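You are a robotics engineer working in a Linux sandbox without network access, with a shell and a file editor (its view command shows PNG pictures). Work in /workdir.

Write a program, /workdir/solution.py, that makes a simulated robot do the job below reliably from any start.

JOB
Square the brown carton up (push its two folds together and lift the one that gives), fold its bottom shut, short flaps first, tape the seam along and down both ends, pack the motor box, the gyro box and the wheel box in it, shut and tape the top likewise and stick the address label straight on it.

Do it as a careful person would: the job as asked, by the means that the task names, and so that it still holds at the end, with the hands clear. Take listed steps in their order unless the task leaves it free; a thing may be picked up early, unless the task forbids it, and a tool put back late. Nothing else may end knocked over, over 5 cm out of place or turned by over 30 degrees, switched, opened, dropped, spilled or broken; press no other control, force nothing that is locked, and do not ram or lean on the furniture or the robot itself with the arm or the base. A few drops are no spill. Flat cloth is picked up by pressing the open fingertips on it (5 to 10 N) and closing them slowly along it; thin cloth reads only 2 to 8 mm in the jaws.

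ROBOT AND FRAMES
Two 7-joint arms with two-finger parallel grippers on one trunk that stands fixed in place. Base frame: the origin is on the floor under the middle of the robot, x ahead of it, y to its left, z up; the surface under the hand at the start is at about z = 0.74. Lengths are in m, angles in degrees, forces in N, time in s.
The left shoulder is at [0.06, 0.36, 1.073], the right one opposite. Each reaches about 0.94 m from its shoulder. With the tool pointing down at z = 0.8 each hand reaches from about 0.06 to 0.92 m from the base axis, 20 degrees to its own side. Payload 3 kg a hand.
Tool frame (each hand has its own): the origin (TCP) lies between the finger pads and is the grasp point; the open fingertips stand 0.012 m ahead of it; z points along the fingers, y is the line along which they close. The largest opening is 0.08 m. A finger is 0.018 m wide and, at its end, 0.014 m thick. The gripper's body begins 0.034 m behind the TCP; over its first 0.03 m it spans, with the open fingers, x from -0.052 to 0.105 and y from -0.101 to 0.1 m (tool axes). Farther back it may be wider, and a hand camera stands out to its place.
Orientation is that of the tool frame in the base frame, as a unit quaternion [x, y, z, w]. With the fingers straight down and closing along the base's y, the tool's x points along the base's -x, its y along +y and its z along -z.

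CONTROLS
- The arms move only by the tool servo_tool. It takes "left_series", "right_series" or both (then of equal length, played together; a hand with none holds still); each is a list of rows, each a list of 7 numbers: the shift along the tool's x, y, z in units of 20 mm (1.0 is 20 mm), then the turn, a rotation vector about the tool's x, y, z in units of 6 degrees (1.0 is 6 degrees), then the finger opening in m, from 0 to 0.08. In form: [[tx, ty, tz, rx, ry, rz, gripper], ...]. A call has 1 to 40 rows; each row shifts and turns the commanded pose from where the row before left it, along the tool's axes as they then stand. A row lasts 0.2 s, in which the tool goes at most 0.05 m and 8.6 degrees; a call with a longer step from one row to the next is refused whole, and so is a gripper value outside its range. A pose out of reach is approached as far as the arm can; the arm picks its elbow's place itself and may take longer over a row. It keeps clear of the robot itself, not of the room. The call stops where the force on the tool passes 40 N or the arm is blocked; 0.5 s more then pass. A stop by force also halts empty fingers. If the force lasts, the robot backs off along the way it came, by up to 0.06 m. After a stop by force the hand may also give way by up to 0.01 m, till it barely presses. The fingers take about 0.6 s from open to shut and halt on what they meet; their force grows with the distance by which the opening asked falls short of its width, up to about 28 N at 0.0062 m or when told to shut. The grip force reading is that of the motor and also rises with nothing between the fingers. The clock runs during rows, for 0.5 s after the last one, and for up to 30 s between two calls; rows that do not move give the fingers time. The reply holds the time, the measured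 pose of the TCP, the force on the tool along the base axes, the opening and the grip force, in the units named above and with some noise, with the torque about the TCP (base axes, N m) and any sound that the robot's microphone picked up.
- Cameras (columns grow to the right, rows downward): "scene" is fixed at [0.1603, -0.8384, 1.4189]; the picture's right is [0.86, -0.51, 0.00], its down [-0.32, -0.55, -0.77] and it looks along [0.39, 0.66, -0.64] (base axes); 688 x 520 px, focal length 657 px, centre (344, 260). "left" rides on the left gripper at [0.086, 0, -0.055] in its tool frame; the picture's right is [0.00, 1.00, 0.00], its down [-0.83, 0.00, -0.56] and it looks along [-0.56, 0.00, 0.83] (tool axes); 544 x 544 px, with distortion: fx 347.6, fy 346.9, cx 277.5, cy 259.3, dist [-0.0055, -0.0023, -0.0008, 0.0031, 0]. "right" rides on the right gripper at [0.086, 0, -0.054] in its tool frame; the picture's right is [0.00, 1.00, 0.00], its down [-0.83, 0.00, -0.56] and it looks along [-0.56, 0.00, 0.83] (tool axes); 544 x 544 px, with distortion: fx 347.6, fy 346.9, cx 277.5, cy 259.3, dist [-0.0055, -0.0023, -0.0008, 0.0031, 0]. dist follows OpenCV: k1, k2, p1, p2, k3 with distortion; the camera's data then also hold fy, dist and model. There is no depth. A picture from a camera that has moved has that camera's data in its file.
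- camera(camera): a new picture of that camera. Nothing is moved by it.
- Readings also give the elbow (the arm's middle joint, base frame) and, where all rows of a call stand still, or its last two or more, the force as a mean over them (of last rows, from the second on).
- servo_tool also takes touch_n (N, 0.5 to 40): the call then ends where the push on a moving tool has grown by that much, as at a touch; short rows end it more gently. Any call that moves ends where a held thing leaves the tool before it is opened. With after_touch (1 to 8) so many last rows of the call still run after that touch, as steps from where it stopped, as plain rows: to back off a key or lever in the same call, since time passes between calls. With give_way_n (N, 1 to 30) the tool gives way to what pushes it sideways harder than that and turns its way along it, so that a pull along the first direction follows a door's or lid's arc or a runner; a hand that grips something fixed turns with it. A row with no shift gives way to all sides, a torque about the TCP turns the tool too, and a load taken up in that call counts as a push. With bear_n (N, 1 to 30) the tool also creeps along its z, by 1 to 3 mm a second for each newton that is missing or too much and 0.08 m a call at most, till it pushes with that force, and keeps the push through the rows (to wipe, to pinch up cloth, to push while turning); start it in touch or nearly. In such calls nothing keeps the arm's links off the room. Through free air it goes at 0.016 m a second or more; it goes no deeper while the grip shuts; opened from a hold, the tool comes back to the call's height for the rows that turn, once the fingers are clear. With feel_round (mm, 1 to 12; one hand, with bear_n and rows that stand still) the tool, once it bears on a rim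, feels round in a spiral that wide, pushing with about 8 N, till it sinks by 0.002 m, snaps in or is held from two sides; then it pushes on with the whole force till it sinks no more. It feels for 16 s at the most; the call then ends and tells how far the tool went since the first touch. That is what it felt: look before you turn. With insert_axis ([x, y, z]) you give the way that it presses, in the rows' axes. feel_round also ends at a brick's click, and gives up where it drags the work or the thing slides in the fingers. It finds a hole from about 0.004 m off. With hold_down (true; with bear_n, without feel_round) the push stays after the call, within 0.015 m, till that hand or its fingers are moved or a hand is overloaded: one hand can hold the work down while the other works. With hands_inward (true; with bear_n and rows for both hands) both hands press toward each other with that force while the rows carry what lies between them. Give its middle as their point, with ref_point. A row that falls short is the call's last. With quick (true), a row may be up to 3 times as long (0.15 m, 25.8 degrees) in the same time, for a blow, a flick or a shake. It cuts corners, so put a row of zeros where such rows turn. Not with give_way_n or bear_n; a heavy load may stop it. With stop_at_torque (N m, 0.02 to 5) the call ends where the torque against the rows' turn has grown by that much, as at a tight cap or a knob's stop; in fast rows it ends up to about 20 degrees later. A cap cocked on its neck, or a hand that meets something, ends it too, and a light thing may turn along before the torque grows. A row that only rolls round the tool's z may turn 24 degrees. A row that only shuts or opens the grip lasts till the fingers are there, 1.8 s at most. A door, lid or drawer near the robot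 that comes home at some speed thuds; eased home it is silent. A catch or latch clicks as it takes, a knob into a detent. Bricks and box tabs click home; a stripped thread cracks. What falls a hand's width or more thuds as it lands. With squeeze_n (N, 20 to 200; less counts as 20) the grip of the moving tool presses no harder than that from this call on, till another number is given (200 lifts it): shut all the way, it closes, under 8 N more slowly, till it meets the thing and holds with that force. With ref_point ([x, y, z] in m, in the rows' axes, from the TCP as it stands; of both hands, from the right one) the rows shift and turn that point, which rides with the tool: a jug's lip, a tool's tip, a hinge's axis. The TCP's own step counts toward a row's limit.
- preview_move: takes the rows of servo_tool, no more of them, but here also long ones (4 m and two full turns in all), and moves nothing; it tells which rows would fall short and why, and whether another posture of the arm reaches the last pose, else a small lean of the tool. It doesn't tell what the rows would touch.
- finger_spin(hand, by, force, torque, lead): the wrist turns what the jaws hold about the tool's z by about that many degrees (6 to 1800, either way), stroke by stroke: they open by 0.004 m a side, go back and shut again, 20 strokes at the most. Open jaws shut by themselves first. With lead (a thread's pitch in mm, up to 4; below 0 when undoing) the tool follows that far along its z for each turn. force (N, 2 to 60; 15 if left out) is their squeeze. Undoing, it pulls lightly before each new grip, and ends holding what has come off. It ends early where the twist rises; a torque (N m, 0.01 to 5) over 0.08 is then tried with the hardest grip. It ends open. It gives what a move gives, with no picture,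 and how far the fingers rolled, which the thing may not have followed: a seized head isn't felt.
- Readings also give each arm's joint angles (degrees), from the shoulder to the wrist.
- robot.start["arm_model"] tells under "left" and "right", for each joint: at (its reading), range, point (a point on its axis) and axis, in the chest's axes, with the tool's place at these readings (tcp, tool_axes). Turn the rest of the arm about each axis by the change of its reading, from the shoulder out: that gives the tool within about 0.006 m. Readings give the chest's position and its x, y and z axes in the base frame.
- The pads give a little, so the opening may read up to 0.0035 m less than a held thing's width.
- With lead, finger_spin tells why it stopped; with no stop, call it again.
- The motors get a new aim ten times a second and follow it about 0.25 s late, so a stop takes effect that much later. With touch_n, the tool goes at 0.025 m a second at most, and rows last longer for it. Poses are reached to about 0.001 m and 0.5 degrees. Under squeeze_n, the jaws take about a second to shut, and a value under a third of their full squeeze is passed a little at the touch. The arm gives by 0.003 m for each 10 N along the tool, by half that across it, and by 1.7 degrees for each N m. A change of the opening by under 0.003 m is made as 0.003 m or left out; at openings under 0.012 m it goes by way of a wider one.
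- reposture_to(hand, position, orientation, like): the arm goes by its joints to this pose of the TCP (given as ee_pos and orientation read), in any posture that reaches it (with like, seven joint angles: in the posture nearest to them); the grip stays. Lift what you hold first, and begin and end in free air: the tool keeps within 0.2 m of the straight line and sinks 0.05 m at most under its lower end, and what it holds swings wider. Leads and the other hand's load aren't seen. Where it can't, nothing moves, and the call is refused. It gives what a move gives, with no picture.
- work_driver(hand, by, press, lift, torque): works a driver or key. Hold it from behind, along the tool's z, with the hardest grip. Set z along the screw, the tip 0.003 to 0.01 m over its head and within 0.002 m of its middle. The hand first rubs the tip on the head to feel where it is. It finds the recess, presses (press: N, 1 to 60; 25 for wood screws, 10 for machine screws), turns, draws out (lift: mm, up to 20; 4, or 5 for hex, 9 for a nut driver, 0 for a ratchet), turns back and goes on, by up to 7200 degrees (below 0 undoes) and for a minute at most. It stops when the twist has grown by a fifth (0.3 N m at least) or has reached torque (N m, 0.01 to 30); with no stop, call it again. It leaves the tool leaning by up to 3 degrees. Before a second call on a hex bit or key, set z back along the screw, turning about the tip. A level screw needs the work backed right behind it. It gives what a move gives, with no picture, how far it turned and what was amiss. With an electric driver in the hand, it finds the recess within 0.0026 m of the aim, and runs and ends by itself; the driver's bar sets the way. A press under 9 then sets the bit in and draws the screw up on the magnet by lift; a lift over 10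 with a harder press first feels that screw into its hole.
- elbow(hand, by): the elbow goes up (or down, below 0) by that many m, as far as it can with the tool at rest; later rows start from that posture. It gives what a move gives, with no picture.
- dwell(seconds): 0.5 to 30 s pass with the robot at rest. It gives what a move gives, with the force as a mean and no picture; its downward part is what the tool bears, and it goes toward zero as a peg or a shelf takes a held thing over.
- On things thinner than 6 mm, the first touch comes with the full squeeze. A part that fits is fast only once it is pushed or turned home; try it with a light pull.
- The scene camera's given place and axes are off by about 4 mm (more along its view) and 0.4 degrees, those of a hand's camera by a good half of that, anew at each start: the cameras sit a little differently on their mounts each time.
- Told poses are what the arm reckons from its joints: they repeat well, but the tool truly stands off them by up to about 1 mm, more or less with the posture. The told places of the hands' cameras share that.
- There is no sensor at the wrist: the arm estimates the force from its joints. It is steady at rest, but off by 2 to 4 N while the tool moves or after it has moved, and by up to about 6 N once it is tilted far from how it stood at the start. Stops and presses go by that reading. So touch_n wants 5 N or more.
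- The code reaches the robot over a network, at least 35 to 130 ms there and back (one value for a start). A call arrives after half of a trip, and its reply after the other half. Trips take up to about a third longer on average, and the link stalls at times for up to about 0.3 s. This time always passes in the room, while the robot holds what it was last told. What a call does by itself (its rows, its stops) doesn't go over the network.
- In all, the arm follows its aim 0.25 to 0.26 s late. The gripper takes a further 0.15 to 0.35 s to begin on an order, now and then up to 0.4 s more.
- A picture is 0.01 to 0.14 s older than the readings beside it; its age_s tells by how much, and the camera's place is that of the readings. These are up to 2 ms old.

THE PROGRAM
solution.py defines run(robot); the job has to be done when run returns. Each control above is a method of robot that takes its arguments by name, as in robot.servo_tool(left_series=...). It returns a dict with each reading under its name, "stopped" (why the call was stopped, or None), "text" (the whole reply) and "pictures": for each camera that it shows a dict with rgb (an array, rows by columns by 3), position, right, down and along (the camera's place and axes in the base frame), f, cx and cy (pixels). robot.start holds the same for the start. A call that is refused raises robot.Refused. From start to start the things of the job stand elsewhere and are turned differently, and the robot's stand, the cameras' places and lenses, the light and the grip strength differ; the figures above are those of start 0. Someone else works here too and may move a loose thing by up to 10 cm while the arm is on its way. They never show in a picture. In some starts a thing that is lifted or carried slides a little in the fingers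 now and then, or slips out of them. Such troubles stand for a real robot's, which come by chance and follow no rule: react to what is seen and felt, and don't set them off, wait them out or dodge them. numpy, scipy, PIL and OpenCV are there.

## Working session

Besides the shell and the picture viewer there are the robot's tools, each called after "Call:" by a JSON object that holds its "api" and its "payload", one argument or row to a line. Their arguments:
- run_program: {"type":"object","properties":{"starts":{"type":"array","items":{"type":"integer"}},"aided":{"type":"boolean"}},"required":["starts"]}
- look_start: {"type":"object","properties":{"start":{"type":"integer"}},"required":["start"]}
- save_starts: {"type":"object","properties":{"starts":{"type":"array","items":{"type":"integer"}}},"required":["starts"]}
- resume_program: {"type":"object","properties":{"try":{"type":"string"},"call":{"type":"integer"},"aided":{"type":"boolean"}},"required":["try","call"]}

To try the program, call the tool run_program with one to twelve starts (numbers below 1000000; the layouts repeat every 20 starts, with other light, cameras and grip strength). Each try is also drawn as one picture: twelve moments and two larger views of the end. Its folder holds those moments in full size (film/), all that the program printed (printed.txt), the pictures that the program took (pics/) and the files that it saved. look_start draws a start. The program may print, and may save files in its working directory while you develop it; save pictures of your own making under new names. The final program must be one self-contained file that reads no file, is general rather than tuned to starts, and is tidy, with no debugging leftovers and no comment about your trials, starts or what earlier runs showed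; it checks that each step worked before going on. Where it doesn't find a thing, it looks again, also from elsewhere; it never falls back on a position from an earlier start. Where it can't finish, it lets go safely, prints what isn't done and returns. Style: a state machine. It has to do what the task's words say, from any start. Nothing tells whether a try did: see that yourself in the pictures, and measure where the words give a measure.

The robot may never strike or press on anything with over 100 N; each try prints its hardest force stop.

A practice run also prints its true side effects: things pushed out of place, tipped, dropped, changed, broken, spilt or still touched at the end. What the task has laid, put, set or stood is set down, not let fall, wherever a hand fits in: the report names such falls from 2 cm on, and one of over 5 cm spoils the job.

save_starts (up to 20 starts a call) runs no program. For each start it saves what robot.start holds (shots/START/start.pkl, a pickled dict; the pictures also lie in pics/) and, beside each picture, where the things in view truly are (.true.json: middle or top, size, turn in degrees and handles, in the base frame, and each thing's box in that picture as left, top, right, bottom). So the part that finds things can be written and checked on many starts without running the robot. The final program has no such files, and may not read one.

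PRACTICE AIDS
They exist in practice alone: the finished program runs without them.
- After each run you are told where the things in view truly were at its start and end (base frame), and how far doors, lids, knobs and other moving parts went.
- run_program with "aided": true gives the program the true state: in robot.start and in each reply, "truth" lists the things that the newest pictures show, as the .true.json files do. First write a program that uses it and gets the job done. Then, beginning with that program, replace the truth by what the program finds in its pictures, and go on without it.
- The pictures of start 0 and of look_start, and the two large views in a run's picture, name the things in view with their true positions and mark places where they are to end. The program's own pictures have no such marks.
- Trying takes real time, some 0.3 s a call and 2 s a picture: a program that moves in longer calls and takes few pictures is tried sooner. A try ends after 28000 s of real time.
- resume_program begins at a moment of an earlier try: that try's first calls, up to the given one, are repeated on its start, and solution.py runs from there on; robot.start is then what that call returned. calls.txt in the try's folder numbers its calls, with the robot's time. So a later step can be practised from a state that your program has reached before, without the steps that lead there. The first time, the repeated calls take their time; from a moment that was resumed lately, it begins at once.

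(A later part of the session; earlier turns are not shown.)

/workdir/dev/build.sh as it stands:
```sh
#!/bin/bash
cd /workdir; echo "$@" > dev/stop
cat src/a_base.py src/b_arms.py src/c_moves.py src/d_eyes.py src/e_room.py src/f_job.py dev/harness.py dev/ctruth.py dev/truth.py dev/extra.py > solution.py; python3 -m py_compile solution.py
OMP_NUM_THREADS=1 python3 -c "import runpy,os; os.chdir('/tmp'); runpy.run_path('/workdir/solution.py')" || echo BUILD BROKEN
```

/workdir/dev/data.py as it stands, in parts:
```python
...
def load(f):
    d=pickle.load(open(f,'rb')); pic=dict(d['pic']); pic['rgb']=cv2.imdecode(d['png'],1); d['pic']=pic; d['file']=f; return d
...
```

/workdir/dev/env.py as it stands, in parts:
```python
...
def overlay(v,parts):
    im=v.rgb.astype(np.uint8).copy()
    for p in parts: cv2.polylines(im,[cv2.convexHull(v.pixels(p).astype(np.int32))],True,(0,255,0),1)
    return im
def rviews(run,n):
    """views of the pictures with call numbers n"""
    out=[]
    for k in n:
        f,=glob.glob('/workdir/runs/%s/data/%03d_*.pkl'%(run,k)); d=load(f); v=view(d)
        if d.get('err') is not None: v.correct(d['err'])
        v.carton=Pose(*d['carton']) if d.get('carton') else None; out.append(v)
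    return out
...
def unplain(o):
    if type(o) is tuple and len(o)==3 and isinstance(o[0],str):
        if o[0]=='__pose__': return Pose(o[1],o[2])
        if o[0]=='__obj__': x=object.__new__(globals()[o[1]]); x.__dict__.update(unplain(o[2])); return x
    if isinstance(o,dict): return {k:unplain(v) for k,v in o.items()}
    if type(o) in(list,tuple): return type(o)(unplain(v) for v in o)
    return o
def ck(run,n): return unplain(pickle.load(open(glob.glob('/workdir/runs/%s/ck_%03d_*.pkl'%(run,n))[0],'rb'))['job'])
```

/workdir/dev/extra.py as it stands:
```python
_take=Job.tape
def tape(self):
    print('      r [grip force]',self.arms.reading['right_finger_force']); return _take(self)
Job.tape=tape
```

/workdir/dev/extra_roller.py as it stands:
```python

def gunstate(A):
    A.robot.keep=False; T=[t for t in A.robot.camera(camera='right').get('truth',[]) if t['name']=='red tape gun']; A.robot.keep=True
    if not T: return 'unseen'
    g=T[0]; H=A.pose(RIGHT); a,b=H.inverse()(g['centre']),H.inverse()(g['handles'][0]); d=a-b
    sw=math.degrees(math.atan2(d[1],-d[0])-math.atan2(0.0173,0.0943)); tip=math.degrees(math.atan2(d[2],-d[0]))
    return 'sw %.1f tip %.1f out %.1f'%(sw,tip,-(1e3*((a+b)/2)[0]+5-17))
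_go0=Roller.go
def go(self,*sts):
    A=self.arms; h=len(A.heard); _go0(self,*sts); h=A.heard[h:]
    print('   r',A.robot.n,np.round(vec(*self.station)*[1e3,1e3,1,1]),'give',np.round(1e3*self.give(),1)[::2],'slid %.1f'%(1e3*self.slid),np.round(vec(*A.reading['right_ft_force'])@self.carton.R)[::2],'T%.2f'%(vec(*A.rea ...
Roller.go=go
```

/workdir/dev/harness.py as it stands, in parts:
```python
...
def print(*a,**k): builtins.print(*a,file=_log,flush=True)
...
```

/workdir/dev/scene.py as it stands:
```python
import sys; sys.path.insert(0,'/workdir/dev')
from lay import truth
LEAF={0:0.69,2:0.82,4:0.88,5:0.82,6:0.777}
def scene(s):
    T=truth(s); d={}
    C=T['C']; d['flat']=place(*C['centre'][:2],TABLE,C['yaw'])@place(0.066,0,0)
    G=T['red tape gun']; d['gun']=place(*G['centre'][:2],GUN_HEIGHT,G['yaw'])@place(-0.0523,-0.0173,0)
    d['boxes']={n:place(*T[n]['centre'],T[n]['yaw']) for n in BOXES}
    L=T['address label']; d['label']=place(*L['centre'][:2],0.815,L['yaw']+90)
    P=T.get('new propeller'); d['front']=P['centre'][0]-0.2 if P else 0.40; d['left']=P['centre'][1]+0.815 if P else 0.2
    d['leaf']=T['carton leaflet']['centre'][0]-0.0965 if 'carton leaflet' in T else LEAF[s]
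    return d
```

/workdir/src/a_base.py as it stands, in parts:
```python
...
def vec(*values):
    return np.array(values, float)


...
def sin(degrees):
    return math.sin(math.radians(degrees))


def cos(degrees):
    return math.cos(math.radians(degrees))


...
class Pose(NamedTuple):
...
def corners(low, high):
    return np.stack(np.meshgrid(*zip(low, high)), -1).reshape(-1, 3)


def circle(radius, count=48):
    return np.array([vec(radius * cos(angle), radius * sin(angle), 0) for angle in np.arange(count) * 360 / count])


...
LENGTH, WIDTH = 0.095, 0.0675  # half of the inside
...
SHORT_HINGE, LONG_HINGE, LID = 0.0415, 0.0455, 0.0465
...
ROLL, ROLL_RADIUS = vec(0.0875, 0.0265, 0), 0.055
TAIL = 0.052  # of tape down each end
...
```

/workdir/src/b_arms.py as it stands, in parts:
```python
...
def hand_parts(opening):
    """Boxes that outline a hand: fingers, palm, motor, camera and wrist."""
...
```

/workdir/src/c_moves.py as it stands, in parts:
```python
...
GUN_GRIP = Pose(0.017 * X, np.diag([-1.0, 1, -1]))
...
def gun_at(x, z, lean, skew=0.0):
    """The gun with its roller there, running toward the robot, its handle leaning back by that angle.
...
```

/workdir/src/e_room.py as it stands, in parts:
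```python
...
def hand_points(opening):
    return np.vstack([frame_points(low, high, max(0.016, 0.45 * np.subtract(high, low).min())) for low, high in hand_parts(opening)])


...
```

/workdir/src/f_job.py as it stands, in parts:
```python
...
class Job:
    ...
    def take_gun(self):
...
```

```bash
cd /workdir; for s in 63 68 81; do echo "### $s"; sed -n '/== take_gun/,/== check_tape/p' runs/100_start$s/log.txt | head -24 | cut -c1-260; done; echo; sed -n '/== square_up/,/== survey/p' runs/100_start64/log.txt | cut -c1-260
```

```text
### 63
== take_gun call 197 t=413
   200 tape gun at 0.382 -0.511 -7  q0.92
   203 tape gun at 0.384 -0.510 -7 err   0.8   0.2   0.3 q0.84
== tape call 207 t=432
      r [grip force] 35.6
   in hand red [-0.  -0.4  1.9] 2.1 q0.82 
   roller skew 0 slid -10.4 gap 32.9
   SOUND 241 ['snap']
tape: the tape was not cut
  244 t=495  l[0.515 -0.183 0.914] F[-3 -2 16] g79.9 j4=110| r[0.588 -0.400 1.145] F[2 1 -4] g21.9 j4=97| snap  bbf=90.4 fbf=90.4 lbf=92.2 lw=87.1 rbf=92.7 | C [0.522, -0.166, 0.853] yaw -163.0 tilt 90
      l [ 11  39  39 110 -27  13 -10] elbow [0.29 0.26 1.28]
      r [-68  38  53  97  48 110  61] elbow [ 0.21 -0.55  1.29]
== put_gun_back call 245 t=497
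   STOP 246 stopped in row 23 (right hand): the held thing left the tool; the commanded pose is now the measured one
   SOUND 246 ['thud']
put_gun_back: a thing has slipped out of the fingers
  249 t=502  l[0.516 -0.183 0.914] F[-1 -1 2] g79.9 j4=110| r[0.373 -0.582 1.099] F[0 -0 1] g0.0 j4=114| thud  bbf=90.3 fbf=90.4 lw=87.1 rbf=92.7 | C [0.522, -0.166, 0.853] yaw -163.0 tilt 90
      l [ 11  39  39 110 -27  14 -10] elbow [0.29 0.26 1.28]
      r [-105    6   61  114   16  114  -35] elbow [ 0.11 -0.45  1.38]
== put_gun_back call 250 t=504
== check_tape call 254 t=513
== take_gun call 291 t=562
   294 tape gun at 0.471 -0.373 -45  q0.93
   STOP 295 stopped in row 13 (right hand): the force on the tool passed its limit at 40 N (the readings are from after the stop) (hand on the other arm); the commanded pose is now the measured one
### 68
== take_gun call 155 t=319
   158 tape gun at 0.540 -0.537 13  q0.91
   161 tape gun at 0.541 -0.537 13 err   1.5   0.2   0.3 q0.84
== tape call 165 t=337
      r [grip force] 39.0
   in hand red [-0.  -1.4  1.5] 1.7 q0.81 
   SOUND 190 ['snap']
   roller skew 4 slid 2.0 gap 23.2
== put_gun_back call 193 t=395
   STOP 194 stopped in row 22 (right hand): the held thing left the tool; the commanded pose is now the measured one
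   SOUND 194 ['thud, thud']
put_gun_back: a thing has slipped out of the fingers
  197 t=401  l[0.516 -0.122 0.914] F[0 1 0] g79.6 j4=120| r[0.559 -0.510 1.117] F[-2 1 -1] g0.0 j4=81| thud, thud  bbf=90.2 fbf=90.4 lbf=93.1 lw=87.2 rbf=92 | C [0.526, -0.107, 0.853] yaw -168.0 tilt 90
      l [  2  34  44 120 -10  12 -34] elbow [0.28 0.3  1.3 ]
      r [-48  30  23  81  28 123  -2] elbow [ 0.23 -0.5   1.31]
== put_gun_back call 198 t=402
== check_tape call 202 t=410
== take_gun call 360 t=746
   363 fit_shape: the tape gun was not found q-0.16
   366 fit_shape: the tape gun was not found q-0.11
   369 fit_shape: the tape gun was not found q-0.15
take_gun: the tape gun was not found
  372 t=758  l[0.501 -0.224 0.847] F[-4 3 19] g59.5 j4=100| r[0.554 -0.529 1.068] F[-1 -0 0] g80.0 j4=122|  btf=90.3 fbf=90.1 ftf=90.3 ltf=90 lw=88.5 rbf=89.7 rtf=90 | C [0.542, -0.143, 0.786] yaw 12.0 tilt 90
      l [ 43  42   8 100 -51  12  57] elbow [0.25 0.17 1.25]
### 81
== take_gun call 161 t=324
   164 tape gun at 0.493 -0.581 10  q0.90
   167 tape gun at 0.494 -0.580 10 err   1.1  -0.2   0.1 q0.84
== tape call 171 t=342
      r [grip force] 25.9
   STOP 172 stopped in row 19 (right hand): the held thing left the tool; the commanded pose is now the measured one
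   SOUND 172 ['thud']
tape: a thing has slipped out of the fingers
  175 t=347  l[0.506 -0.288 0.918] F[-0 2 6] g59.9 j4=90| r[0.597 -0.536 1.121] F[3 -1 -3] g0.0 j4=65| thud  bbf=85.8 fbf=86.4 lbf=91.5 ltf=2.2 lw=87.1 rbf=96.5 | C [0.548, -0.202, 0.853] yaw -166.0 tilt 90
      l [ 56  42   0  90 -27  22  43] elbow [0.21 0.14 1.25]
      r [-46  42  22  65  34 129  15] elbow [ 0.27 -0.53  1.26]
== put_gun_back call 176 t=348
== check_tape call 179 t=354

== square_up call 42 t=67
   47 carton at 0.604 -0.141 -40 err   1.5  -0.7   0.2 q0.80
   STOP 52 stopped in row 13 (left hand): the force on the tool passed its limit at 40 N (the readings are from after the stop); the commanded pose is now the measured one
   STOP 54 stopped in row 20 (left hand): the force on the tool passed its limit at 40 N (the readings are from after the stop); the commanded pose is now the measured one
square_up: a move was stopped in row 20 (left hand): the force on the tool passed its limit at 40 N
  57 t=96  l[0.457 -0.019 0.752] F[-2 3 2] g40.0 j4=127| r[0.713 -0.233 0.815] F[1 -2 3] g40.0 j4=86|  lw=25 | C [0.539, -0.085, 0.744] yaw -40.0 tilt 1
      l [ 32  34   9 127 -19  16  18] elbow [0.26 0.22 1.29]
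      r [14 47 -8 86 22 63 35] elbow [ 0.34 -0.3   1.23]
== place_tube call 58 t=98
   63 find_tube: the carton was not found q0.56
   68 find_tube: the carton was not found q0.54
   73 find_tube: the carton was not found q0.58
place_tube: the carton was not found
  76 t=114  l[0.510 0.007 1.049] F[0 -0 1] g80.0 j4=128| r[0.644 -0.245 1.049] F[-0 -0 1] g80.0 j4=105|  lw=67 | C [0.647, -0.079, 0.853] yaw -96.0 tilt 90
      l [ 18  -1  19 128  11  39 -32] elbow [0.12 0.31 1.39]
      r [   2   12    5  105   15   69 -117] elbow [ 0.21 -0.35  1.36]
== survey call 77 t=116
```

```bash
cd /workdir; ls runs/100_start68/pics | sed -n '1,200p' | tr '\n' ' '; echo; ls runs/100_start81/pics | tr '\n' ' '; cat dev/pics.py; ls runs/100_start81/film
```

```text
000_left.json 000_left.png 000_right.json 000_right.png 000_scene.json 000_scene.png 004_left.json 004_left.png 007_right.json 007_right.png 010_left.json 010_left.png 012_right.json 012_right.png 019_left.json 019_left.png 027_left.json 027_left.png 036_right.json 036_right.png 040_right.json 040_right.png 050_right.json 050_right.png 055_left.json 055_left.png 057_right.json 057_right.png 083_left.json 083_left.png 085_right.json 085_right.png 103_left.json 103_left.png 105_right.json 105_right.png 126_left.json 126_left.png 128_right.json 128_right.png 141_left.json 141_left.png 143_right.json 143_right.png 161_left.json 161_left.png 163_right.json 163_right.png 177_left.json 177_left.png 179_right.json 179_right.png 187_right.json 187_right.png 191_right.json 191_right.png 194_right.json 194_right.png 204_right.json 204_right.png 232_scene.json 232_scene.png 233_left.json 233_left.png 234_right.json 234_right.png 242_left.json 242_left.png 244_right.json 244_right.png 247_left.json 247_left.png 250_right.json 250_right.png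 271_left.json 271_left.png 273_right.json 273_right.png 284_left.json 284_left.png 286_right.json 286_right.png 290_left.json 290_left.png 293_left.json 293_left.png 300_left.json 300_left.png 306_left.json 306_left.png 310_left.json 310_left.png 312_right.json 312_right.png 318_left.json 318_left.png 321_left.json 321_left.png 327_left.json 327_left.png 333_left.json 333_left.png 338_left.json 338_left.png 340_right.json 340_right.png 344_left.json 344_left.png 347_left.json 347_left.png 352_left.json 352_left.png 359_left.json 359_left.png 363_left.json 363_left.png 365_right.json 365_right.png 380_left.json 380_left.png 382_right.json 382_right.png 397_left.json 397_left.png 399_right.json 399_right.png 407_right.json 407_right.png 411_right.json 411_right.png 414_right.json 414_right.png 417_right.json 417_right.png 418_scene.json 418_scene.png 419_left.json 419_left.png 420_right.json 420_right.png 424_right.json 424_right.png 427_right.json 427_right.png 430_right.json 430_right.png 431_scene.json 431_scene.png 432_left.json 432_left.png 433_right.json 433_right.png 437_right.json 437_right.png 440_right.json 440_right.png 443_right.json 443_right.png 444_scene.json 444_scene.png 445_left.json 445_left.png 446_right.json 446_right.png 450_right.json 450_right.png 453_right.json 453_right.png 456_right.json 456_right.png 457_scene.json 457_scene.png 458_left.json 458_left.png 459_right.json 459_right.png 
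000_left.json 000_left.png 000_right.json 000_right.png 000_scene.json 000_scene.png 004_left.json 004_left.png 007_right.json 007_right.png 010_left.json 010_left.png 012_right.json 012_right.png 019_left.json 019_left.png 020_scene.json 020_scene.png 021_left.json 021_left.png 022_right.json 022_right.png 027_left.json 027_left.png 029_right.json 029_right.png 032_left.json 032_left.png 035_right.json 035_right.png 043_right.json 043_right.png 047_right.json 047_right.png 057_right.json 057_right.png 062_left.json 062_left.png 064_right.json 064_right.png 090_left.json 090_left.png 092_right.json 092_right.png 108_left.json 108_left.png 110_right.json 110_right.png 132_left.json 132_left.png 135_right.json 135_right.png 147_left.json 147_left.png 149_right.json 149_right.png 167_left.json 167_left.png 169_right.json 169_right.png 183_left.json 183_left.png 185_right.json 185_right.png 193_right.json 193_right.png 197_right.json 197_right.png 201_right.json 201_right.png 207_scene.json 207_scene.png 208_left.json 208_left.png 209_right.json 209_right.png 216_left.json 216_left.png 218_right.json 218_right.png 222_left.json 222_left.png 224_right.json 224_right.png 227_left.json 227_left.png 229_right.json 229_right.png 232_left.json 232_left.png 234_right.json 234_right.png 235_scene.json 235_scene.png 236_left.json 236_left.png 237_right.json 237_right.png 241_left.json 241_left.png 243_right.json 243_right.png 244_scene.json 244_scene.png 245_left.json 245_left.png 246_right.json 246_right.png 250_left.json 250_left.png 252_right.json 252_right.png 253_scene.json 253_scene.png 254_left.json 254_left.png 255_right.json 255_right.png 259_left.json 259_left.png 261_right.json 261_right.png 269_scene.json 269_scene.png 270_left.json 270_left.png 271_right.json 271_right.png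 274_scene.json 274_scene.png 275_left.json 275_left.png 276_right.json 276_right.png 279_scene.json 279_scene.png 280_left.json 280_left.png 281_right.json 281_right.png 285_left.json 285_left.png 287_right.json 287_right.png 296_scene.json 296_scene.png 297_left.json 297_left.png 298_right.json 298_right.png import sys,glob,cv2,numpy as np
run,cols,scale=sys.argv[1],int(sys.argv[2]),float(sys.argv[3]); fs=[]
for a in sys.argv[4:]:
    fs+=sorted(glob.glob('/workdir/runs/%s/pics/%s*.png'%(run,a)) or glob.glob('/workdir/runs/%s/%s*.png'%(run,a)))
ims=[cv2.resize(cv2.imread(f),None,fx=scale,fy=scale,interpolation=cv2.INTER_AREA) for f in fs]
h=max(i.shape[0] for i in ims); w=max(i.shape[1] for i in ims); cols=min(cols,len(ims)); g=np.zeros((-(-len(ims)//cols)*h,cols*w,3),np.uint8)
for k,(i,f) in enumerate(zip(ims,fs)):
    cv2.putText(i,f.split('/')[-1][:-4],(4,14),0,0.45,(0,255,255),1); g[k//cols*h:k//cols*h+i.shape[0],k%cols*w:k%cols*w+i.shape[1]]=i
cv2.imwrite('/workdir/tmp/m.png',g)
00_0s.png
01_23s.png
02_55s.png
03_81s.png
04_112s.png
05_152s.png
06_201s.png
07_252s.png
08_313s.png
09_374s.png
10_413s.png
11_450s.png
```

```bash
cd /workdir; python3 - <<'E'
import cv2,numpy as np
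fs=['100_start68/pics/232_scene','100_start68/pics/234_right','100_start68/pics/411_right','100_start81/pics/207_scene','100_start81/pics/209_right','100_start81/pics/218_right']
ims=[cv2.resize(cv2.imread('runs/%s.png'%f),(600,500)) for f in fs]
cv2.imwrite('tmp/m.png',np.vstack([np.hstack(ims[:3]),np.hstack(ims[3:])]))
E
```

```text
(no output)
```

View /workdir/tmp/m.png

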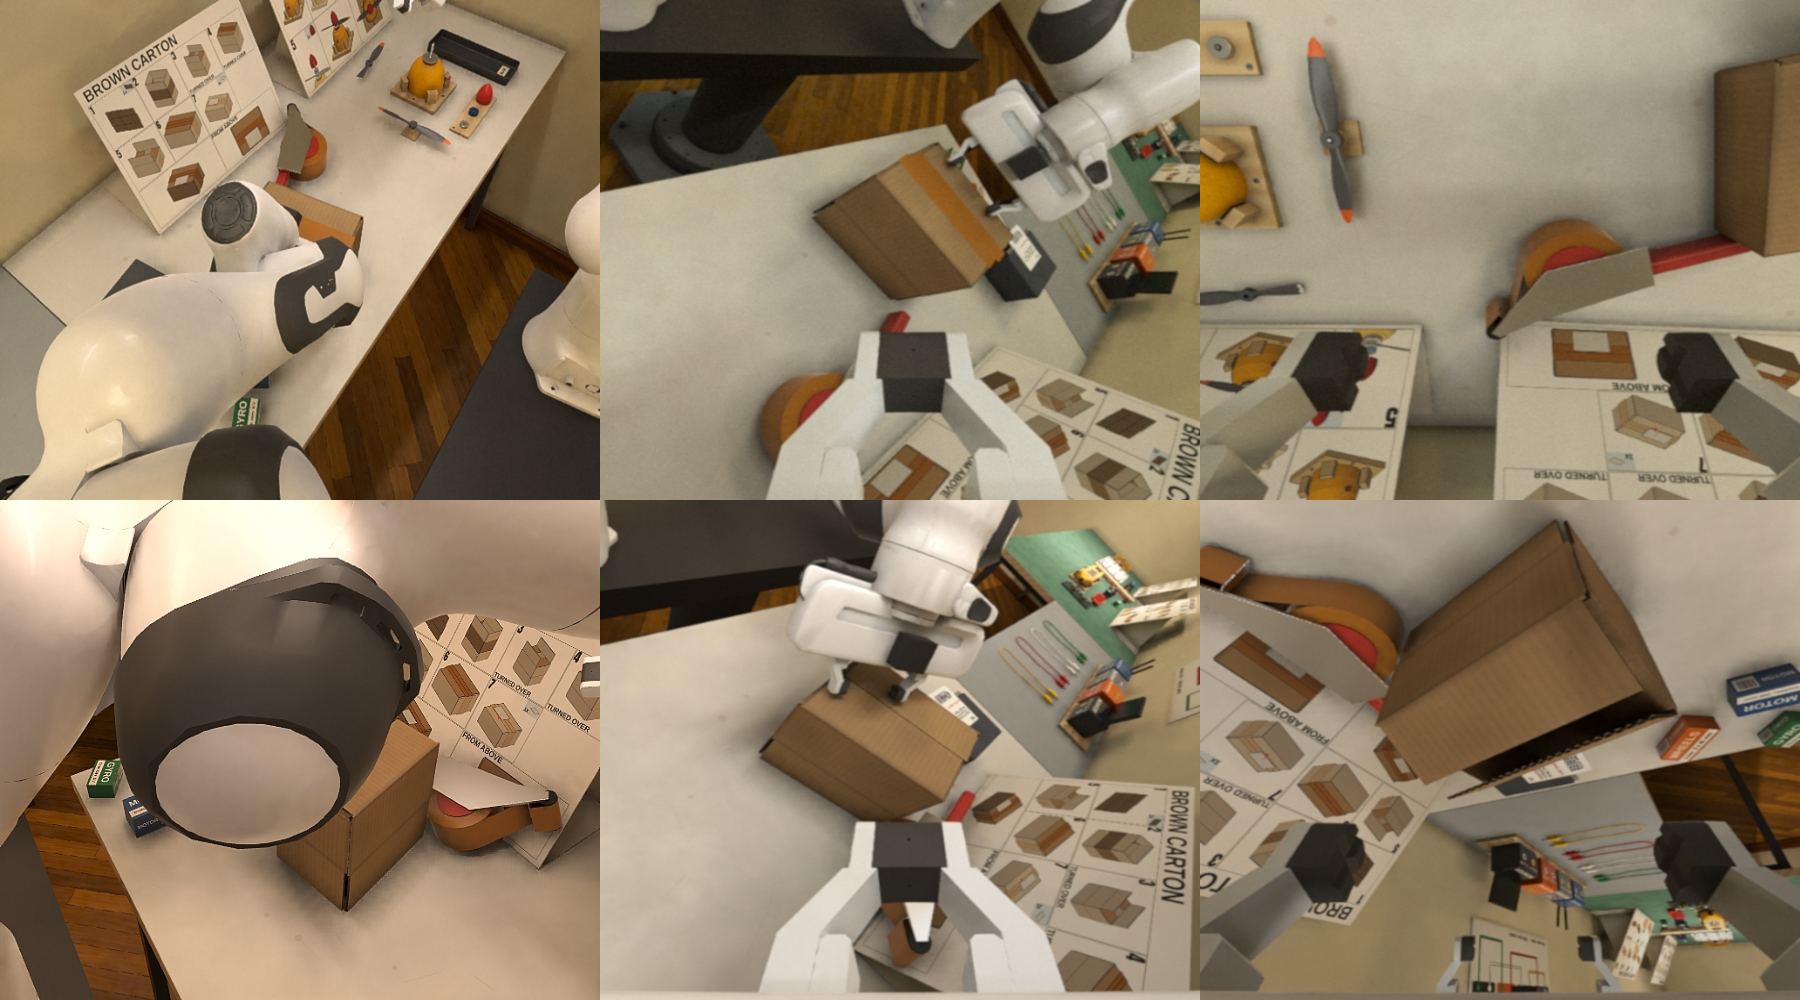

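```bash
cd /workdir; cp dev/extra.py dev/extra_std.py; cp dev/extra_roller.py dev/extra.py; dev/build.sh put_gun_back
```

```text
(no output)
```

Call:
{"api": "resume_program", "payload": {
  "try": "100_start63",
  "call": 207,
  "aided": true
}}

```text
start 63: the program ran to its end; ended at 507 s after 64 calls; force stops 2, the hardest at 40 N; side effects: parcel front bottom is still touched; parcel gun is still touched; picture: runs/101_start63/film.png
truly, at the start (base frame, m): motor box middle [0.349, -0.014, 0.758], turned 5.0 degrees; brown carton inside top [0.376, -0.184, 0.811], turned -111.0 degrees; gyro box middle [0.351, 0.104, 0.753], turned -38.0 degrees; wheel box middle [0.46, 0.068, 0.755], turned 69.0 degrees; address label middle [0.558, -0.007, 0.815], turned -116.0 degrees; red tape gun middle [0.437, -0.499, 0.769], turned -7.0 degrees; brown carton back top flap middle [0.438, -0.352, 0.75], turned to 0.0 degrees (shut 90.0, open 0.0); brown carton right top flap middle [0.425, -0.376, 0.744], turned to -0.0 degrees (shut 90.0, open 0.0); label feeder middle [0.592, -0.024, 0.777], turned -116.0 degrees; carton leaflet middle [0.802, -0.236, 0.873], turned -85.0 degrees; brown carton front top flap middle [0.486, -0.225, 0.742], turned to 0.0 degrees (shut 90.0, open 0.0); brown carton left top flap middle [0.492, -0.198, 0.748], turned to 0.0 degrees (shut 90.0, open 0.0); brown carton back wall middle [0.364, -0.324, 0.75], turned to 178.0 degrees (shut 90.0, open 0.0); brown carton right wall middle [0.354, -0.35, 0.744], turned to 2.0 degrees (shut 90.0, open 0.0); brown carton left wall middle [0.422, -0.172, 0.748], turned to 2.0 degrees (shut 90.0, open 0.0); yellow video plug middle [0.747, 0.402, 0.746], turned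 -90.0 degrees
truly, at the end (base frame, m): brown carton middle [0.525, -0.164, 0.853], turned -162.0 degrees; motor box middle [0.349, -0.014, 0.758], turned 5.0 degrees; brown carton inside top [0.546, -0.23, 0.892], turned -162.0 degrees; address label middle [0.558, -0.007, 0.815], turned -116.0 degrees; brown carton front bottom flap middle [0.536, -0.197, 0.897], turned to 90.4 degrees (shut 90.0, open 0.0); red tape gun middle [0.607, -0.396, 1.1], turned 108.0 degrees; brown carton back bottom flap middle [0.551, -0.266, 0.897], turned to 90.4 degrees (shut 90.0, open 0.0); brown carton right wall middle [0.451, -0.261, 0.853], turned to 87.1 degrees (shut 90.0, open 0.0); brown carton left wall middle [0.636, -0.202, 0.853], turned to 87.1 degrees (shut 90.0, open 0.0); brown carton back wall middle [0.561, -0.298, 0.853], turned to 92.9 degrees (shut 90.0, open 0.0); brown carton front top flap middle [0.526, -0.165, 0.774], turned to 0.4 degrees (shut 90.0, open 0.0); brown carton right top flap middle [0.451, -0.26, 0.778], turned to 0.0 degrees (shut 90.0, open 0.0); brown carton back top flap middle [0.561, -0.298, 0.774], turned to 1.4 degrees (shut 90.0, open 0.0); label feeder middle [0.592, -0.024, 0.777], turned -116.0 degrees; carton leaflet middle [0.814, -0.236, 0.873], turned -85.0 degrees
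truly, parts that move: brown carton back top flap turns from 90 (shut) to 0 (open) degrees: 0 at the start, -0.2 to 2.6 on the way, 1.4 at the end; brown carton right top flap turns from 90 (shut) to 0 (open) degrees: -0 at the start, -0 to -0 on the way, 0 at the end; brown carton front top flap turns from 90 (shut) to 0 (open) degrees: 0 at the start, -0.8 to 2.5 on the way, 0.4 at the end; brown carton left top flap turns from 90 (shut) to 0 (open) degrees: 0 at the start, 0 to 0 on the way, 0 at the end; brown carton back wall turns from 90 (shut) to 0 (open) degrees: 178 at the start, 54.9 to 178 on the way, 92.9 at the end; brown carton right wall turns from 90 (shut) to 0 (open) degrees: 2 at the start, 2 to 125.1 on the way, 87.1 at the end; brown carton left wall turns from 90 (shut) to 0 (open) degrees: 2 at the start, 2 to 125.1 on the way, 87.1 at the end; brown carton back bottom flap turns from 90 (shut) to 0 (open) degrees: 0 at the start, -1.6 to 90.5 on the way, 90.4 at the end
```

```bash
cd /workdir; cut -c1-200 runs/101_start63/log.txt
```

```text
resumed /workdir/runs/100_start63/ck_207_tape.pkl
   in hand red [-0.  -0.7  2. ] 2.2 q0.82 
   r 212 [126.  -5.  15.   0.] give [16.8  7. ] slid 0.0 [-5. 23.] T-2.73 21.9 sw -0.1 tip -0.8 out 1.0  
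   r 214 [110.  -5.  15.   2.] give [-11.6  -9.3] slid 0.0 [ 5. -2.] T-0.94 21.9 sw 0.3 tip -0.3 out 0.7  
   r 216 [110.  20.  15.   6.] give [-10.6 -10.4] slid 0.0 [ 6. -6.] T-1.23 23.0 sw 4.0 tip -0.4 out 0.2 1 
   r 218 [110.  44.  15.   8.] give [-10.8 -10.7] slid 0.0 [ 7. -3.] T-1.48 23.8 sw 6.1 tip -0.9 out 0.9 1 
   r 220 [106.  60.  15.   0.] give [-17.   -7.4] slid 2.0 [-1. -4.] T-0.25 21.9 sw 0.4 tip -1.0 out 2.6  
   r 222 [102.  60.  15.   0.] give [-16.8  -7. ] slid 2.0 [-0. -2.] T-0.30 21.9 sw 0.1 tip -0.1 out 2.9  
   r 224 [98. 60. 15.  0.] give [-17.   -6.9] slid 2.0 [ 0. -4.] T-0.20 21.9 sw -0.2 tip -0.7 out 2.1  
   r 226 [94. 60. 15.  0.] give [-17.1  -6.9] slid 2.0 [ 1. -3.] T-0.33 21.9 sw 0.1 tip -0.1 out 3.1  
   r 228 [90. 60. 15.  0.] give [-17.3  -6.8] slid 2.0 [ 1. -3.] T-0.39 21.9 sw 0.1 tip -0.1 out 2.2  
   r 230 [86. 53. 15.  0.] give [-19.3  -2.3] slid 2.0 [3. 6.] T0.26 21.9 sw 0.3 tip -0.6 out 2.7 1 
   r 232 [84. 53. 15.  0.] give [-20.6   0.7] slid -3.7 [ 2. 13.] T0.76 22.1 sw -1.3 tip -1.3 out 2.8 1 
   r 234 [82. 53. 15.  0.] give [-21.1   0.6] slid -6.4 [ 2. 12.] T0.81 22.7 sw -2.9 tip -0.6 out 2.6  
   r 236 [24. 53. 15.  0.] give [-21.   -0.6] slid -6.4 [ 2. 11.] T0.73 23.0 sw -3.1 tip -1.3 out 2.5 2 
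   STOP 241 stopped in row 12 (right hand): the force on the tool passed its limit at 40 N (the readings are from after the stop); the commanded pose is now the measured one
   r 243 [-87.  52. -46.   0.] give [-13.1  -4.6] slid -6.4 [-0.  3.] T-0.77 23.0 sw 3.8 tip -2.3 out -1.7 3 
   r 245 [-88.  52. -46.   0.] give [-11.4  -1.7] slid -10.6 [-0.  8.] T-1.21 23.0 sw 3.6 tip -2.3 out -1.8  
   r 247 [-105.   36.  -55.   -1.] give [-11.   -0.1] slid -10.6 [-1. 10.] T-1.51 24.0 sw 7.3 tip -2.5 out -2.1 2 
   r 249 [-107.   28.  -55.   -2.] give [-10.5   1.1] slid -10.6 [ 0. 10.] T-1.83 24.6 sw 8.9 tip -2.3 out -3.0  
   r 251 [-107.   -1.  -55.   -6.] give [-7.7  4.6] slid -10.6 [-0. 10.] T-2.29 27.0 sw 14.0 tip 1.1 out -2.1 1 
   r 253 [-107.   -5.  -47.   -7.] give [-5.1  5.7] slid -10.6 [-2. 13.] T-2.72 28.1 sw 16.6 tip 3.3 out -1.4 1 
   r 255 [-107.   -7.  -43.   -8.] give [-3.9  6.3] slid -10.6 [-2. 14.] T-2.64 28.9 sw 18.0 tip 4.2 out -0.5  
   r 257 [-107.   -9.  -39.   -8.] give [-3.5  6.1] slid -10.6 [-3. 17.] T-3.06 29.7 sw 20.1 tip 6.1 out -0.2  
   r 259 [-107.  -10.  -35.   -8.] give [-2.3  5.9] slid -10.6 [-3. 16.] T-2.96 31.1 sw 21.7 tip 7.4 out 0.4  
   r 261 [-107.  -12.  -31.   -9.] give [-0.8  6.3] slid -10.6 [-2. 18.] T-3.11 32.1 sw 24.0 tip 8.8 out 1.6  
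   r 263 [-107.  -13.  -27.  -10.] give [-1.4  6.9] slid -10.6 [-12.  21.] T-3.33 33.2 sw 26.2 tip 10.1 out 2.1  
   roller skew 0 slid -10.6 gap 33.2
   SOUND 265 ['snap, rip']
   r 265 [-95. 126.   0.   0.] give [-15.8  -7.2] slid -10.6 [ 2. -4.] T-0.28 21.9 sw 0.1 tip 3.4 out 12.1 1 snap
   SOUND 267 ['snap']
tape: the tape was not cut
  270 t=506  l[0.516 -0.183 0.914] F[1 -2 3] g79.9 j4=110| r[0.591 -0.401 1.146] F[-0 1 -3] g21.9 j4=96| snap  bbf=90.4 fbf=90.4 lw=87.1 | C [0.525, -0.164, 0.853] yaw -162.0 tilt 90
      l [ 11  39  38 110 -27  13 -10] elbow [0.29 0.26 1.28]
      r [-68  38  54  96  48 110  62] elbow [ 0.21 -0.55  1.29]
== put_gun_back call 271 t=507
end 271 507.4 not done: ['tape the bottom', 'pack the motor box', 'pack the gyro box', 'pack the wheel box', 'fold the top shut', 'tape the top', 'stick the label on']
```

```bash
cd /workdir; cat tmp/plan.py; cat dev/env.py; ls shots | head -30 | tr '\n' ' '
```

```text
exec(open('/workdir/dev/env.py').read())
import time
R=pickle.load(open('/workdir/tmp/rooms.pkl','rb'))
def room(s):
    r=R[s]; return Room(r['front'],r['left'],Pose(*r['leaf']),Pose(*r['gun']),Pose(*r['feeder']),{n:Pose(*b) for n,b in r['boxes'].items()}),Pose(*r['flat'])
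def handclear(rm,name,way,touch,opening,flat):
    blocks=rm.box_blocks(name)+[Block(flat,(FLAT_LENGTH,FLAT_WIDTH),0.011)]
    w=[way[0],*between(way)]
    return rm.clearance(np.vstack([(p@touch)(hand_points(opening)) for p in w]),also=blocks)[0]
if __name__=='__main__':
  for s in map(int,sys.argv[1:]):
    rm,flat=room(s); t=time.time(); out=''
    for i in range(6):
        sh=rm.box_in_the_way(flat)
        if not sh: break
        name,way,touch,opening=sh
        out+=' [%s d%.0f t%.0f h%.0f o%.0f l%.0f]'%(name[:2],1e3*apart(*way),wrap(way[1].yaw-way[0].yaw),1e3*handclear(rm,name,way,touch,opening,flat),1e3*opening,math.degrees(math.acos(-touch.R[2,2])))
        rm.boxes[name]=way[1].shifted(rm.boxes[name].p[2]*Z)
    o=''
    for end in('bottom','top'):
        b=rm.bench(end); C=b.way[0]; e=C(-0.34*X)
        o+=' %s %.2f %.2f %2.0f(%2.0f) d%.0f c%.0f'%(end[0],*C.p[:2],C.yaw,handy_yaw(C.p),1e3*np.linalg.norm((e-SHOULDER[RIGHT])[:2]),1e3*rm.clearance(b.points,also=rm.box_blocks())[0])
    g=[]
    for name in list(rm.boxes): g.append('%.0f'%(1e3*rm.grasp(name,C)[1])); del rm.boxes[name]
    print('%2d'%s,o,'| grasp',*g,out,'%.0fs'%(time.time()-t),flush=True)
import sys,glob,os; sys.path.insert(0,'/workdir/dev')
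exec(''.join(open('/workdir/src/'+f).read() for f in ('a_base.py','b_arms.py','c_moves.py','d_eyes.py','e_room.py')))
from data import load,sheet
from lay import truth
exec(open('/workdir/dev/scene.py').read())
np.set_printoptions(suppress=True,precision=3,linewidth=200)
def files(s,pat='survey'): return sorted(glob.glob('/workdir/runs/04[678]_start%d/data/*%s*.pkl'%(20+s,pat)))
def view(d):
    if isinstance(d,str): d=load(d)
    p=d['pic']; H=Pose(*d['hand']) if 'hand' in d else Pose(vec(*p['position']),np.column_stack([p[a] for a in('right','down','along')]))@CAMERA.inverse()
    v=View(p,H,d.get('gap',0.08),d.get('white')); v.rgb=p['rgb']; v.T=d['T']; v.cam=d['cam']; return v
def views(s,pat='survey'):
    E={h:find_mount_error([view(f) for f in files(s)+files(s,'near') if f.endswith(h+'.pkl')]) for h in HANDS}
    return [v.correct(E[v.cam]) for v in [view(f) for f in files(s,pat) if 'scene' not in f]]
exec(open('/workdir/dev/ctruth.py').read())
def overlay(v,parts):
    im=v.rgb.astype(np.uint8).copy()
    for p in parts: cv2.polylines(im,[cv2.convexHull(v.pixels(p).astype(np.int32))],True,(0,255,0),1)
    return im
def rviews(run,n):
    """views of the pictures with call numbers n"""
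    out=[]
    for k in n:
        f,=glob.glob('/workdir/runs/%s/data/%03d_*.pkl'%(run,k)); d=load(f); v=view(d)
        if d.get('err') is not None: v.correct(d['err'])
        v.carton=Pose(*d['carton']) if d.get('carton') else None; out.append(v)
    return out
import pickle
def unplain(o):
    if type(o) is tuple and len(o)==3 and isinstance(o[0],str):
        if o[0]=='__pose__': return Pose(o[1],o[2])
        if o[0]=='__obj__': x=object.__new__(globals()[o[1]]); x.__dict__.update(unplain(o[2])); return x
    if isinstance(o,dict): return {k:unplain(v) for k,v in o.items()}
    if type(o) in(list,tuple): return type(o)(unplain(v) for v in o)
    return o
def ck(run,n): return unplain(pickle.load(open(glob.glob('/workdir/runs/%s/ck_%03d_*.pkl'%(run,n))[0],'rb'))['job'])
0 1 10 11 12 13 14 15 16 17 18 19 2 3 4 5 6 7 8 9 
```

```bash
cd /workdir; cat > tmp/handleaf.py <<'E'
exec(open('/workdir/dev/env.py').read())
for run in sorted(glob.glob('/workdir/runs/100_start*')):
    out=''
    for f in sorted(glob.glob(run+'/ck_*_tape.pkl')):
        if 'check' in f: continue
        J=unplain(pickle.load(open(f,'rb'))['job']); rm,C=J['room'],J['carton']
        facing=rm.leaflet.R@vec(-cos(36),0,sin(36))
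        out+=' | %s C %.3f %.3f %.0f foot %.3f %.0f:'%(J['end'],*C.p[:2],C.yaw,rm.leaflet.p[0],rm.leaflet.yaw)
        for x,lean in((LENGTH+0.0315,15),(LENGTH+0.025,15),(LENGTH+0.025,5)):
            G=C@gun_at(x,LID-TAIL,lean); P=(G@GUN_GRIP)(hand_points(0.022)); P=P[P[:,2]<1.01]
            R=G(np.vstack([ROLL + circle(ROLL_RADIUS) + side * 0.029 * Z for side in (-1, 1)]))
            out+=' %.0f/%.0f'%(1e3*((P-rm.leaflet.p)@facing).min(initial=1),1e3*((R-rm.leaflet.p)@facing).min())
    print(run[-2:],out)
E
OMP_NUM_THREADS=1 python3 tmp/handleaf.py; grep -h "carton leaflet" -A12 shots/3/pics/*scene.true.json | tr -d ' \n' | cut -c1-400; echo; grep -h -o "carton leaflet[^;]*" runs/100_start63/printed.txt | head
```

```text
63  | bottom C 0.541 -0.231 18 foot 0.695 5: -0/17 5/22 39/43
64 
65  | bottom C 0.512 -0.137 16 foot 0.822 -0: 118/141 123/146 157/166 | top C 0.525 -0.134 15 foot 0.822 -0: 69/91 74/96 108/116
66  | bottom C 0.531 -0.169 12 foot 0.777 -0: 70/87 75/93 110/114 | top C 0.527 -0.159 16 foot 0.777 -0: 30/54 35/59 70/79
67  | bottom C 0.528 -0.145 14 foot 0.758 3: 58/73 63/78 98/99 | top C 0.537 -0.134 18 foot 0.758 3: 6/27 12/32 46/53
68  | bottom C 0.533 -0.174 11 foot 0.828 -4: 110/130 115/135 150/156
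69  | bottom C 0.524 -0.045 18 foot 0.712 -0: 18/44 23/49 57/69 | top C 0.500 -0.048 24 foot 0.712 -0: -5/29 0/34 33/54
70  | bottom C 0.525 -0.168 11 foot 0.679 1: -3/12 3/17 37/38 | top C 0.491 -0.118 23 foot 0.679 1: -25/7 -20/12 14/32
80  | bottom C 0.552 -0.256 19 foot 0.720 3: 6/29 11/34 46/55 | top C 0.497 -0.260 27 foot 0.720 3: 8/42 13/47 45/67
81  | bottom C 0.563 -0.267 14 foot 0.734 1: 10/28 15/34 50/54
```

```bash
cd /workdir; ls runs/101_start63/pics | tr '\n' ' ' | sed 's/[0-9]*_[a-z]*.json //g' | cut -c1-300; ls runs/101_start63/film;  python3 dev/pics.py 101_start63 3 0.9 film/00 film/01 film/02 00[1-9]_right 010_right; python3 - <<'E'
import json
for s in (3,10,9):
    import glob
    for f in glob.glob('/workdir/shots/%d/pics/*.true.json'%s):
        T=json.load(open(f)); T=T if isinstance(T,list) else T.get('things',T)
        for t in T:
            if 'leaflet' in t['name']: print(s,t)
E
```

```text
252_right.png 254_right.png 256_right.png 258_right.png 260_right.png 262_right.png 264_right.png 266_right.png 268_right.png 270_right.png 272_right.png 274_right.png 276_right.png 278_right.png 286_right.png 288_right.png 290_right.png 292_right.png 295_right.png 297_right.png 299_right.png 301_ri
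00_0s.png
01_28s.png
02_54s.png
03_76s.png
04_104s.png
05_136s.png
06_178s.png
07_227s.png
08_283s.png
09_355s.png
10_440s.png
11_507s.png
10 {'name': 'carton leaflet', 'centre': [0.779, -0.232, 0.873], 'size': [0.42, 0.193, 0.265], 'yaw': -90.0, 'tilt': 0, 'foot_top_z': [0.74, 1.005], 'box': [403, 175, 688, 463]}
10 {'name': 'carton leaflet', 'centre': [0.779, -0.232, 0.873], 'size': [0.42, 0.193, 0.265], 'yaw': -90.0, 'tilt': 0, 'foot_top_z': [0.74, 1.005], 'box': [137, 191, 570, 507]}
10 {'name': 'carton leaflet', 'centre': [0.779, -0.232, 0.873], 'size': [0.42, 0.193, 0.265], 'yaw': -90.0, 'tilt': 0, 'foot_top_z': [0.74, 1.005], 'box': [-11, 265, 141, 522]}
9 {'name': 'carton leaflet', 'centre': [0.809, -0.067, 0.873], 'size': [0.42, 0.193, 0.265], 'yaw': -90.0, 'tilt': 0, 'foot_top_z': [0.74, 1.005], 'box': [19, 0, 361, 179]}
9 {'name': 'carton leaflet', 'centre': [0.809, -0.067, 0.873], 'size': [0.42, 0.193, 0.265], 'yaw': -90.0, 'tilt': 0, 'foot_top_z': [0.74, 1.005], 'box': [200, 204, 570, 533]}
9 {'name': 'carton leaflet', 'centre': [0.809, -0.067, 0.873], 'size': [0.42, 0.193, 0.265], 'yaw': -90.0, 'tilt': 0, 'foot_top_z': [0.74, 1.005], 'box': [-11, 303, 211, 544]}
```

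View /workdir/tmp/m.png

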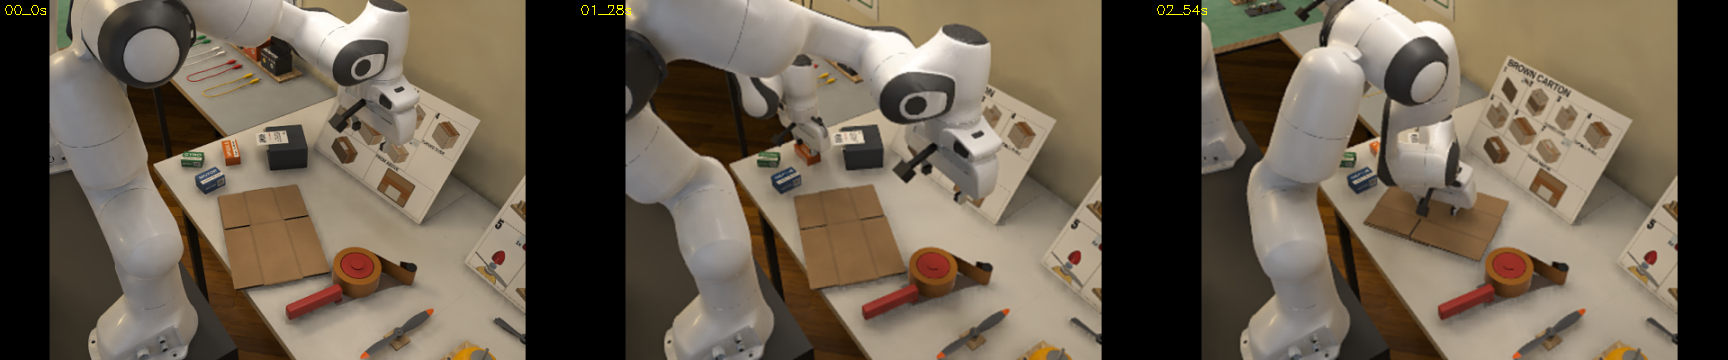

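```bash
cd /workdir; python3 dev/pics.py 101_start63 3 1 film/10 252_right 254_right; python3 - <<'E'
exec(open('/workdir/dev/env.py').read())
J=ck('100_start63',207); print(J['room'].leaflet.p,J['room'].leaflet.yaw,J['carton'].p,J['carton'].yaw)
import json
for f in sorted(glob.glob('/workdir/runs/100_start63/data/*.pkl')):
    d=load(f); t=d['T'].get('carton leaflet')
    if t: print(f.split('/')[-1][:22],t['centre'],t['yaw'],end=' | ')
E
```

```text
[ 0.695 -0.161  0.74 ] 4.89999999999998 [ 0.541 -0.231  0.853] 17.54231037046598
009_survey_left.pkl [0.802, -0.236, 0.873] -85.0 | 011_survey_right.pkl [0.802, -0.236, 0.873] -85.0 | 
```

View /workdir/tmp/m.png

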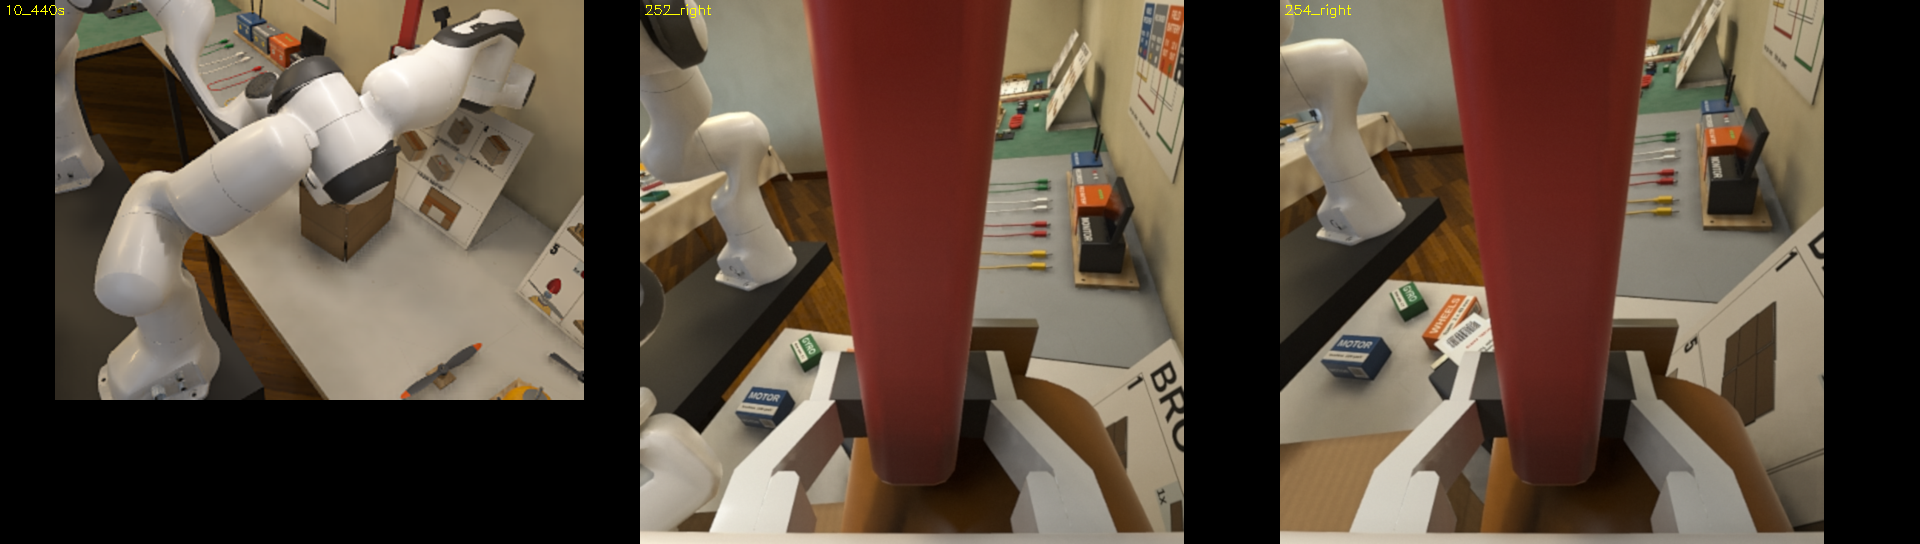

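```bash
cd /workdir; python3 - <<'E'
exec(open('/workdir/dev/env.py').read())
for run in sorted(glob.glob('/workdir/runs/100_start*'))+sorted(glob.glob('/workdir/runs/088_start*')):
    last=None; out=''
    for f in sorted(glob.glob(run+'/data/*.pkl')):
        d=pickle.load(open(f,'rb')); t=d['T'].get('carton leaflet')
        if t and (t['centre'],t['yaw'])!=last: last=(t['centre'],t['yaw']); out+=' %s %s %s |'%(f.split('/')[-1][:16],t['centre'][:2],t['yaw'])
        if t: lf=f.split('/')[-1][:3]
    print(run[-11:],out,'last seen',lf if last else None)
E
```

```text
100_start63  009_survey_left. [0.802, -0.236] -85.0 | last seen 011
100_start64  last seen None
100_start65  last seen None
100_start66  424_take_label_l [0.874, -0.14] -90.0 | last seen 424
100_start67  009_survey_left. [0.856, -0.268] -88.0 | last seen 046
100_start68  009_survey_left. [0.92, -0.294] -93.0 | last seen 408
100_start69  009_survey_left. [0.809, -0.068] -90.0 | last seen 127
100_start70  009_survey_left. [0.779, -0.232] -90.0 | last seen 041
100_start80  009_survey_left. [0.824, -0.339] -89.0 | 489_check_label_ [0.836, -0.337] -90.0 | last seen 491
100_start81  009_survey_left. [0.832, -0.253] -90.0 | last seen 054
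088_start53  009_survey_left. [0.803, -0.317] -92.0 | 496_check_label_ [0.805, -0.316] -93.0 | last seen 498
088_start54  009_survey_left. [0.79, -0.147] -86.0 | 441_hold_shut_ri [0.819, -0.144] -84.0 | 490_put_gun_back [0.846, -0.138] -88.0 | last seen 552
088_start55  009_survey_left. [0.786, -0.2] -81.0 | last seen 405
088_start56  009_survey_left. [0.847, -0.231] -90.0 | last seen 529
088_start57  009_survey_left. [0.908, -0.29] -92.0 | last seen 011
088_start58  009_survey_left. [0.883, -0.26] -90.0 | last seen 011
088_start59  009_survey_left. [0.866, -0.115] -85.0 | last seen 043
088_start60  009_survey_left. [0.824, -0.339] -89.0 | last seen 011
088_start61  009_survey_left. [0.832, -0.253] -90.0 | last seen 057
088_start62  365_hold_shut_ri [0.926, -0.155] -91.0 | last seen 474
```

```bash
cd /workdir; python3 - <<'E'
exec(open('/workdir/dev/env.py').read())
ims=[]
for run,n,ckn in(('100_start65',None,None),('100_start67',None,None)):
    fs=sorted(glob.glob('/workdir/runs/%s/data/*hold_shut_right.pkl'%run))
    for f in (fs[1],fs[-1]):
        n=int(f.split('/')[-1][:3]); v,=rviews(run,[n])
        c=[x for x in sorted(glob.glob('/workdir/runs/%s/ck_*take_gun.pkl'%run)) if int(x.split('ck_')[1][:3])>n][0]
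        A=unplain(pickle.load(open(c,'rb'))['arms']); H=A['aim'][LEFT]
        H=Pose(pickle.load(open(c,'rb'))['p'][:3],H.R)
        im=overlay(v,[H(corners(*p)) for p in hand_parts(0.06)])
        ims.append(cv2.resize(im[:330,150:544],None,fx=2.2,fy=2.2))
cv2.imwrite('tmp/m.png',np.vstack([np.hstack(ims[:2]),np.hstack(ims[2:])])[...,::-1])
E
```

```text
(no output)
```

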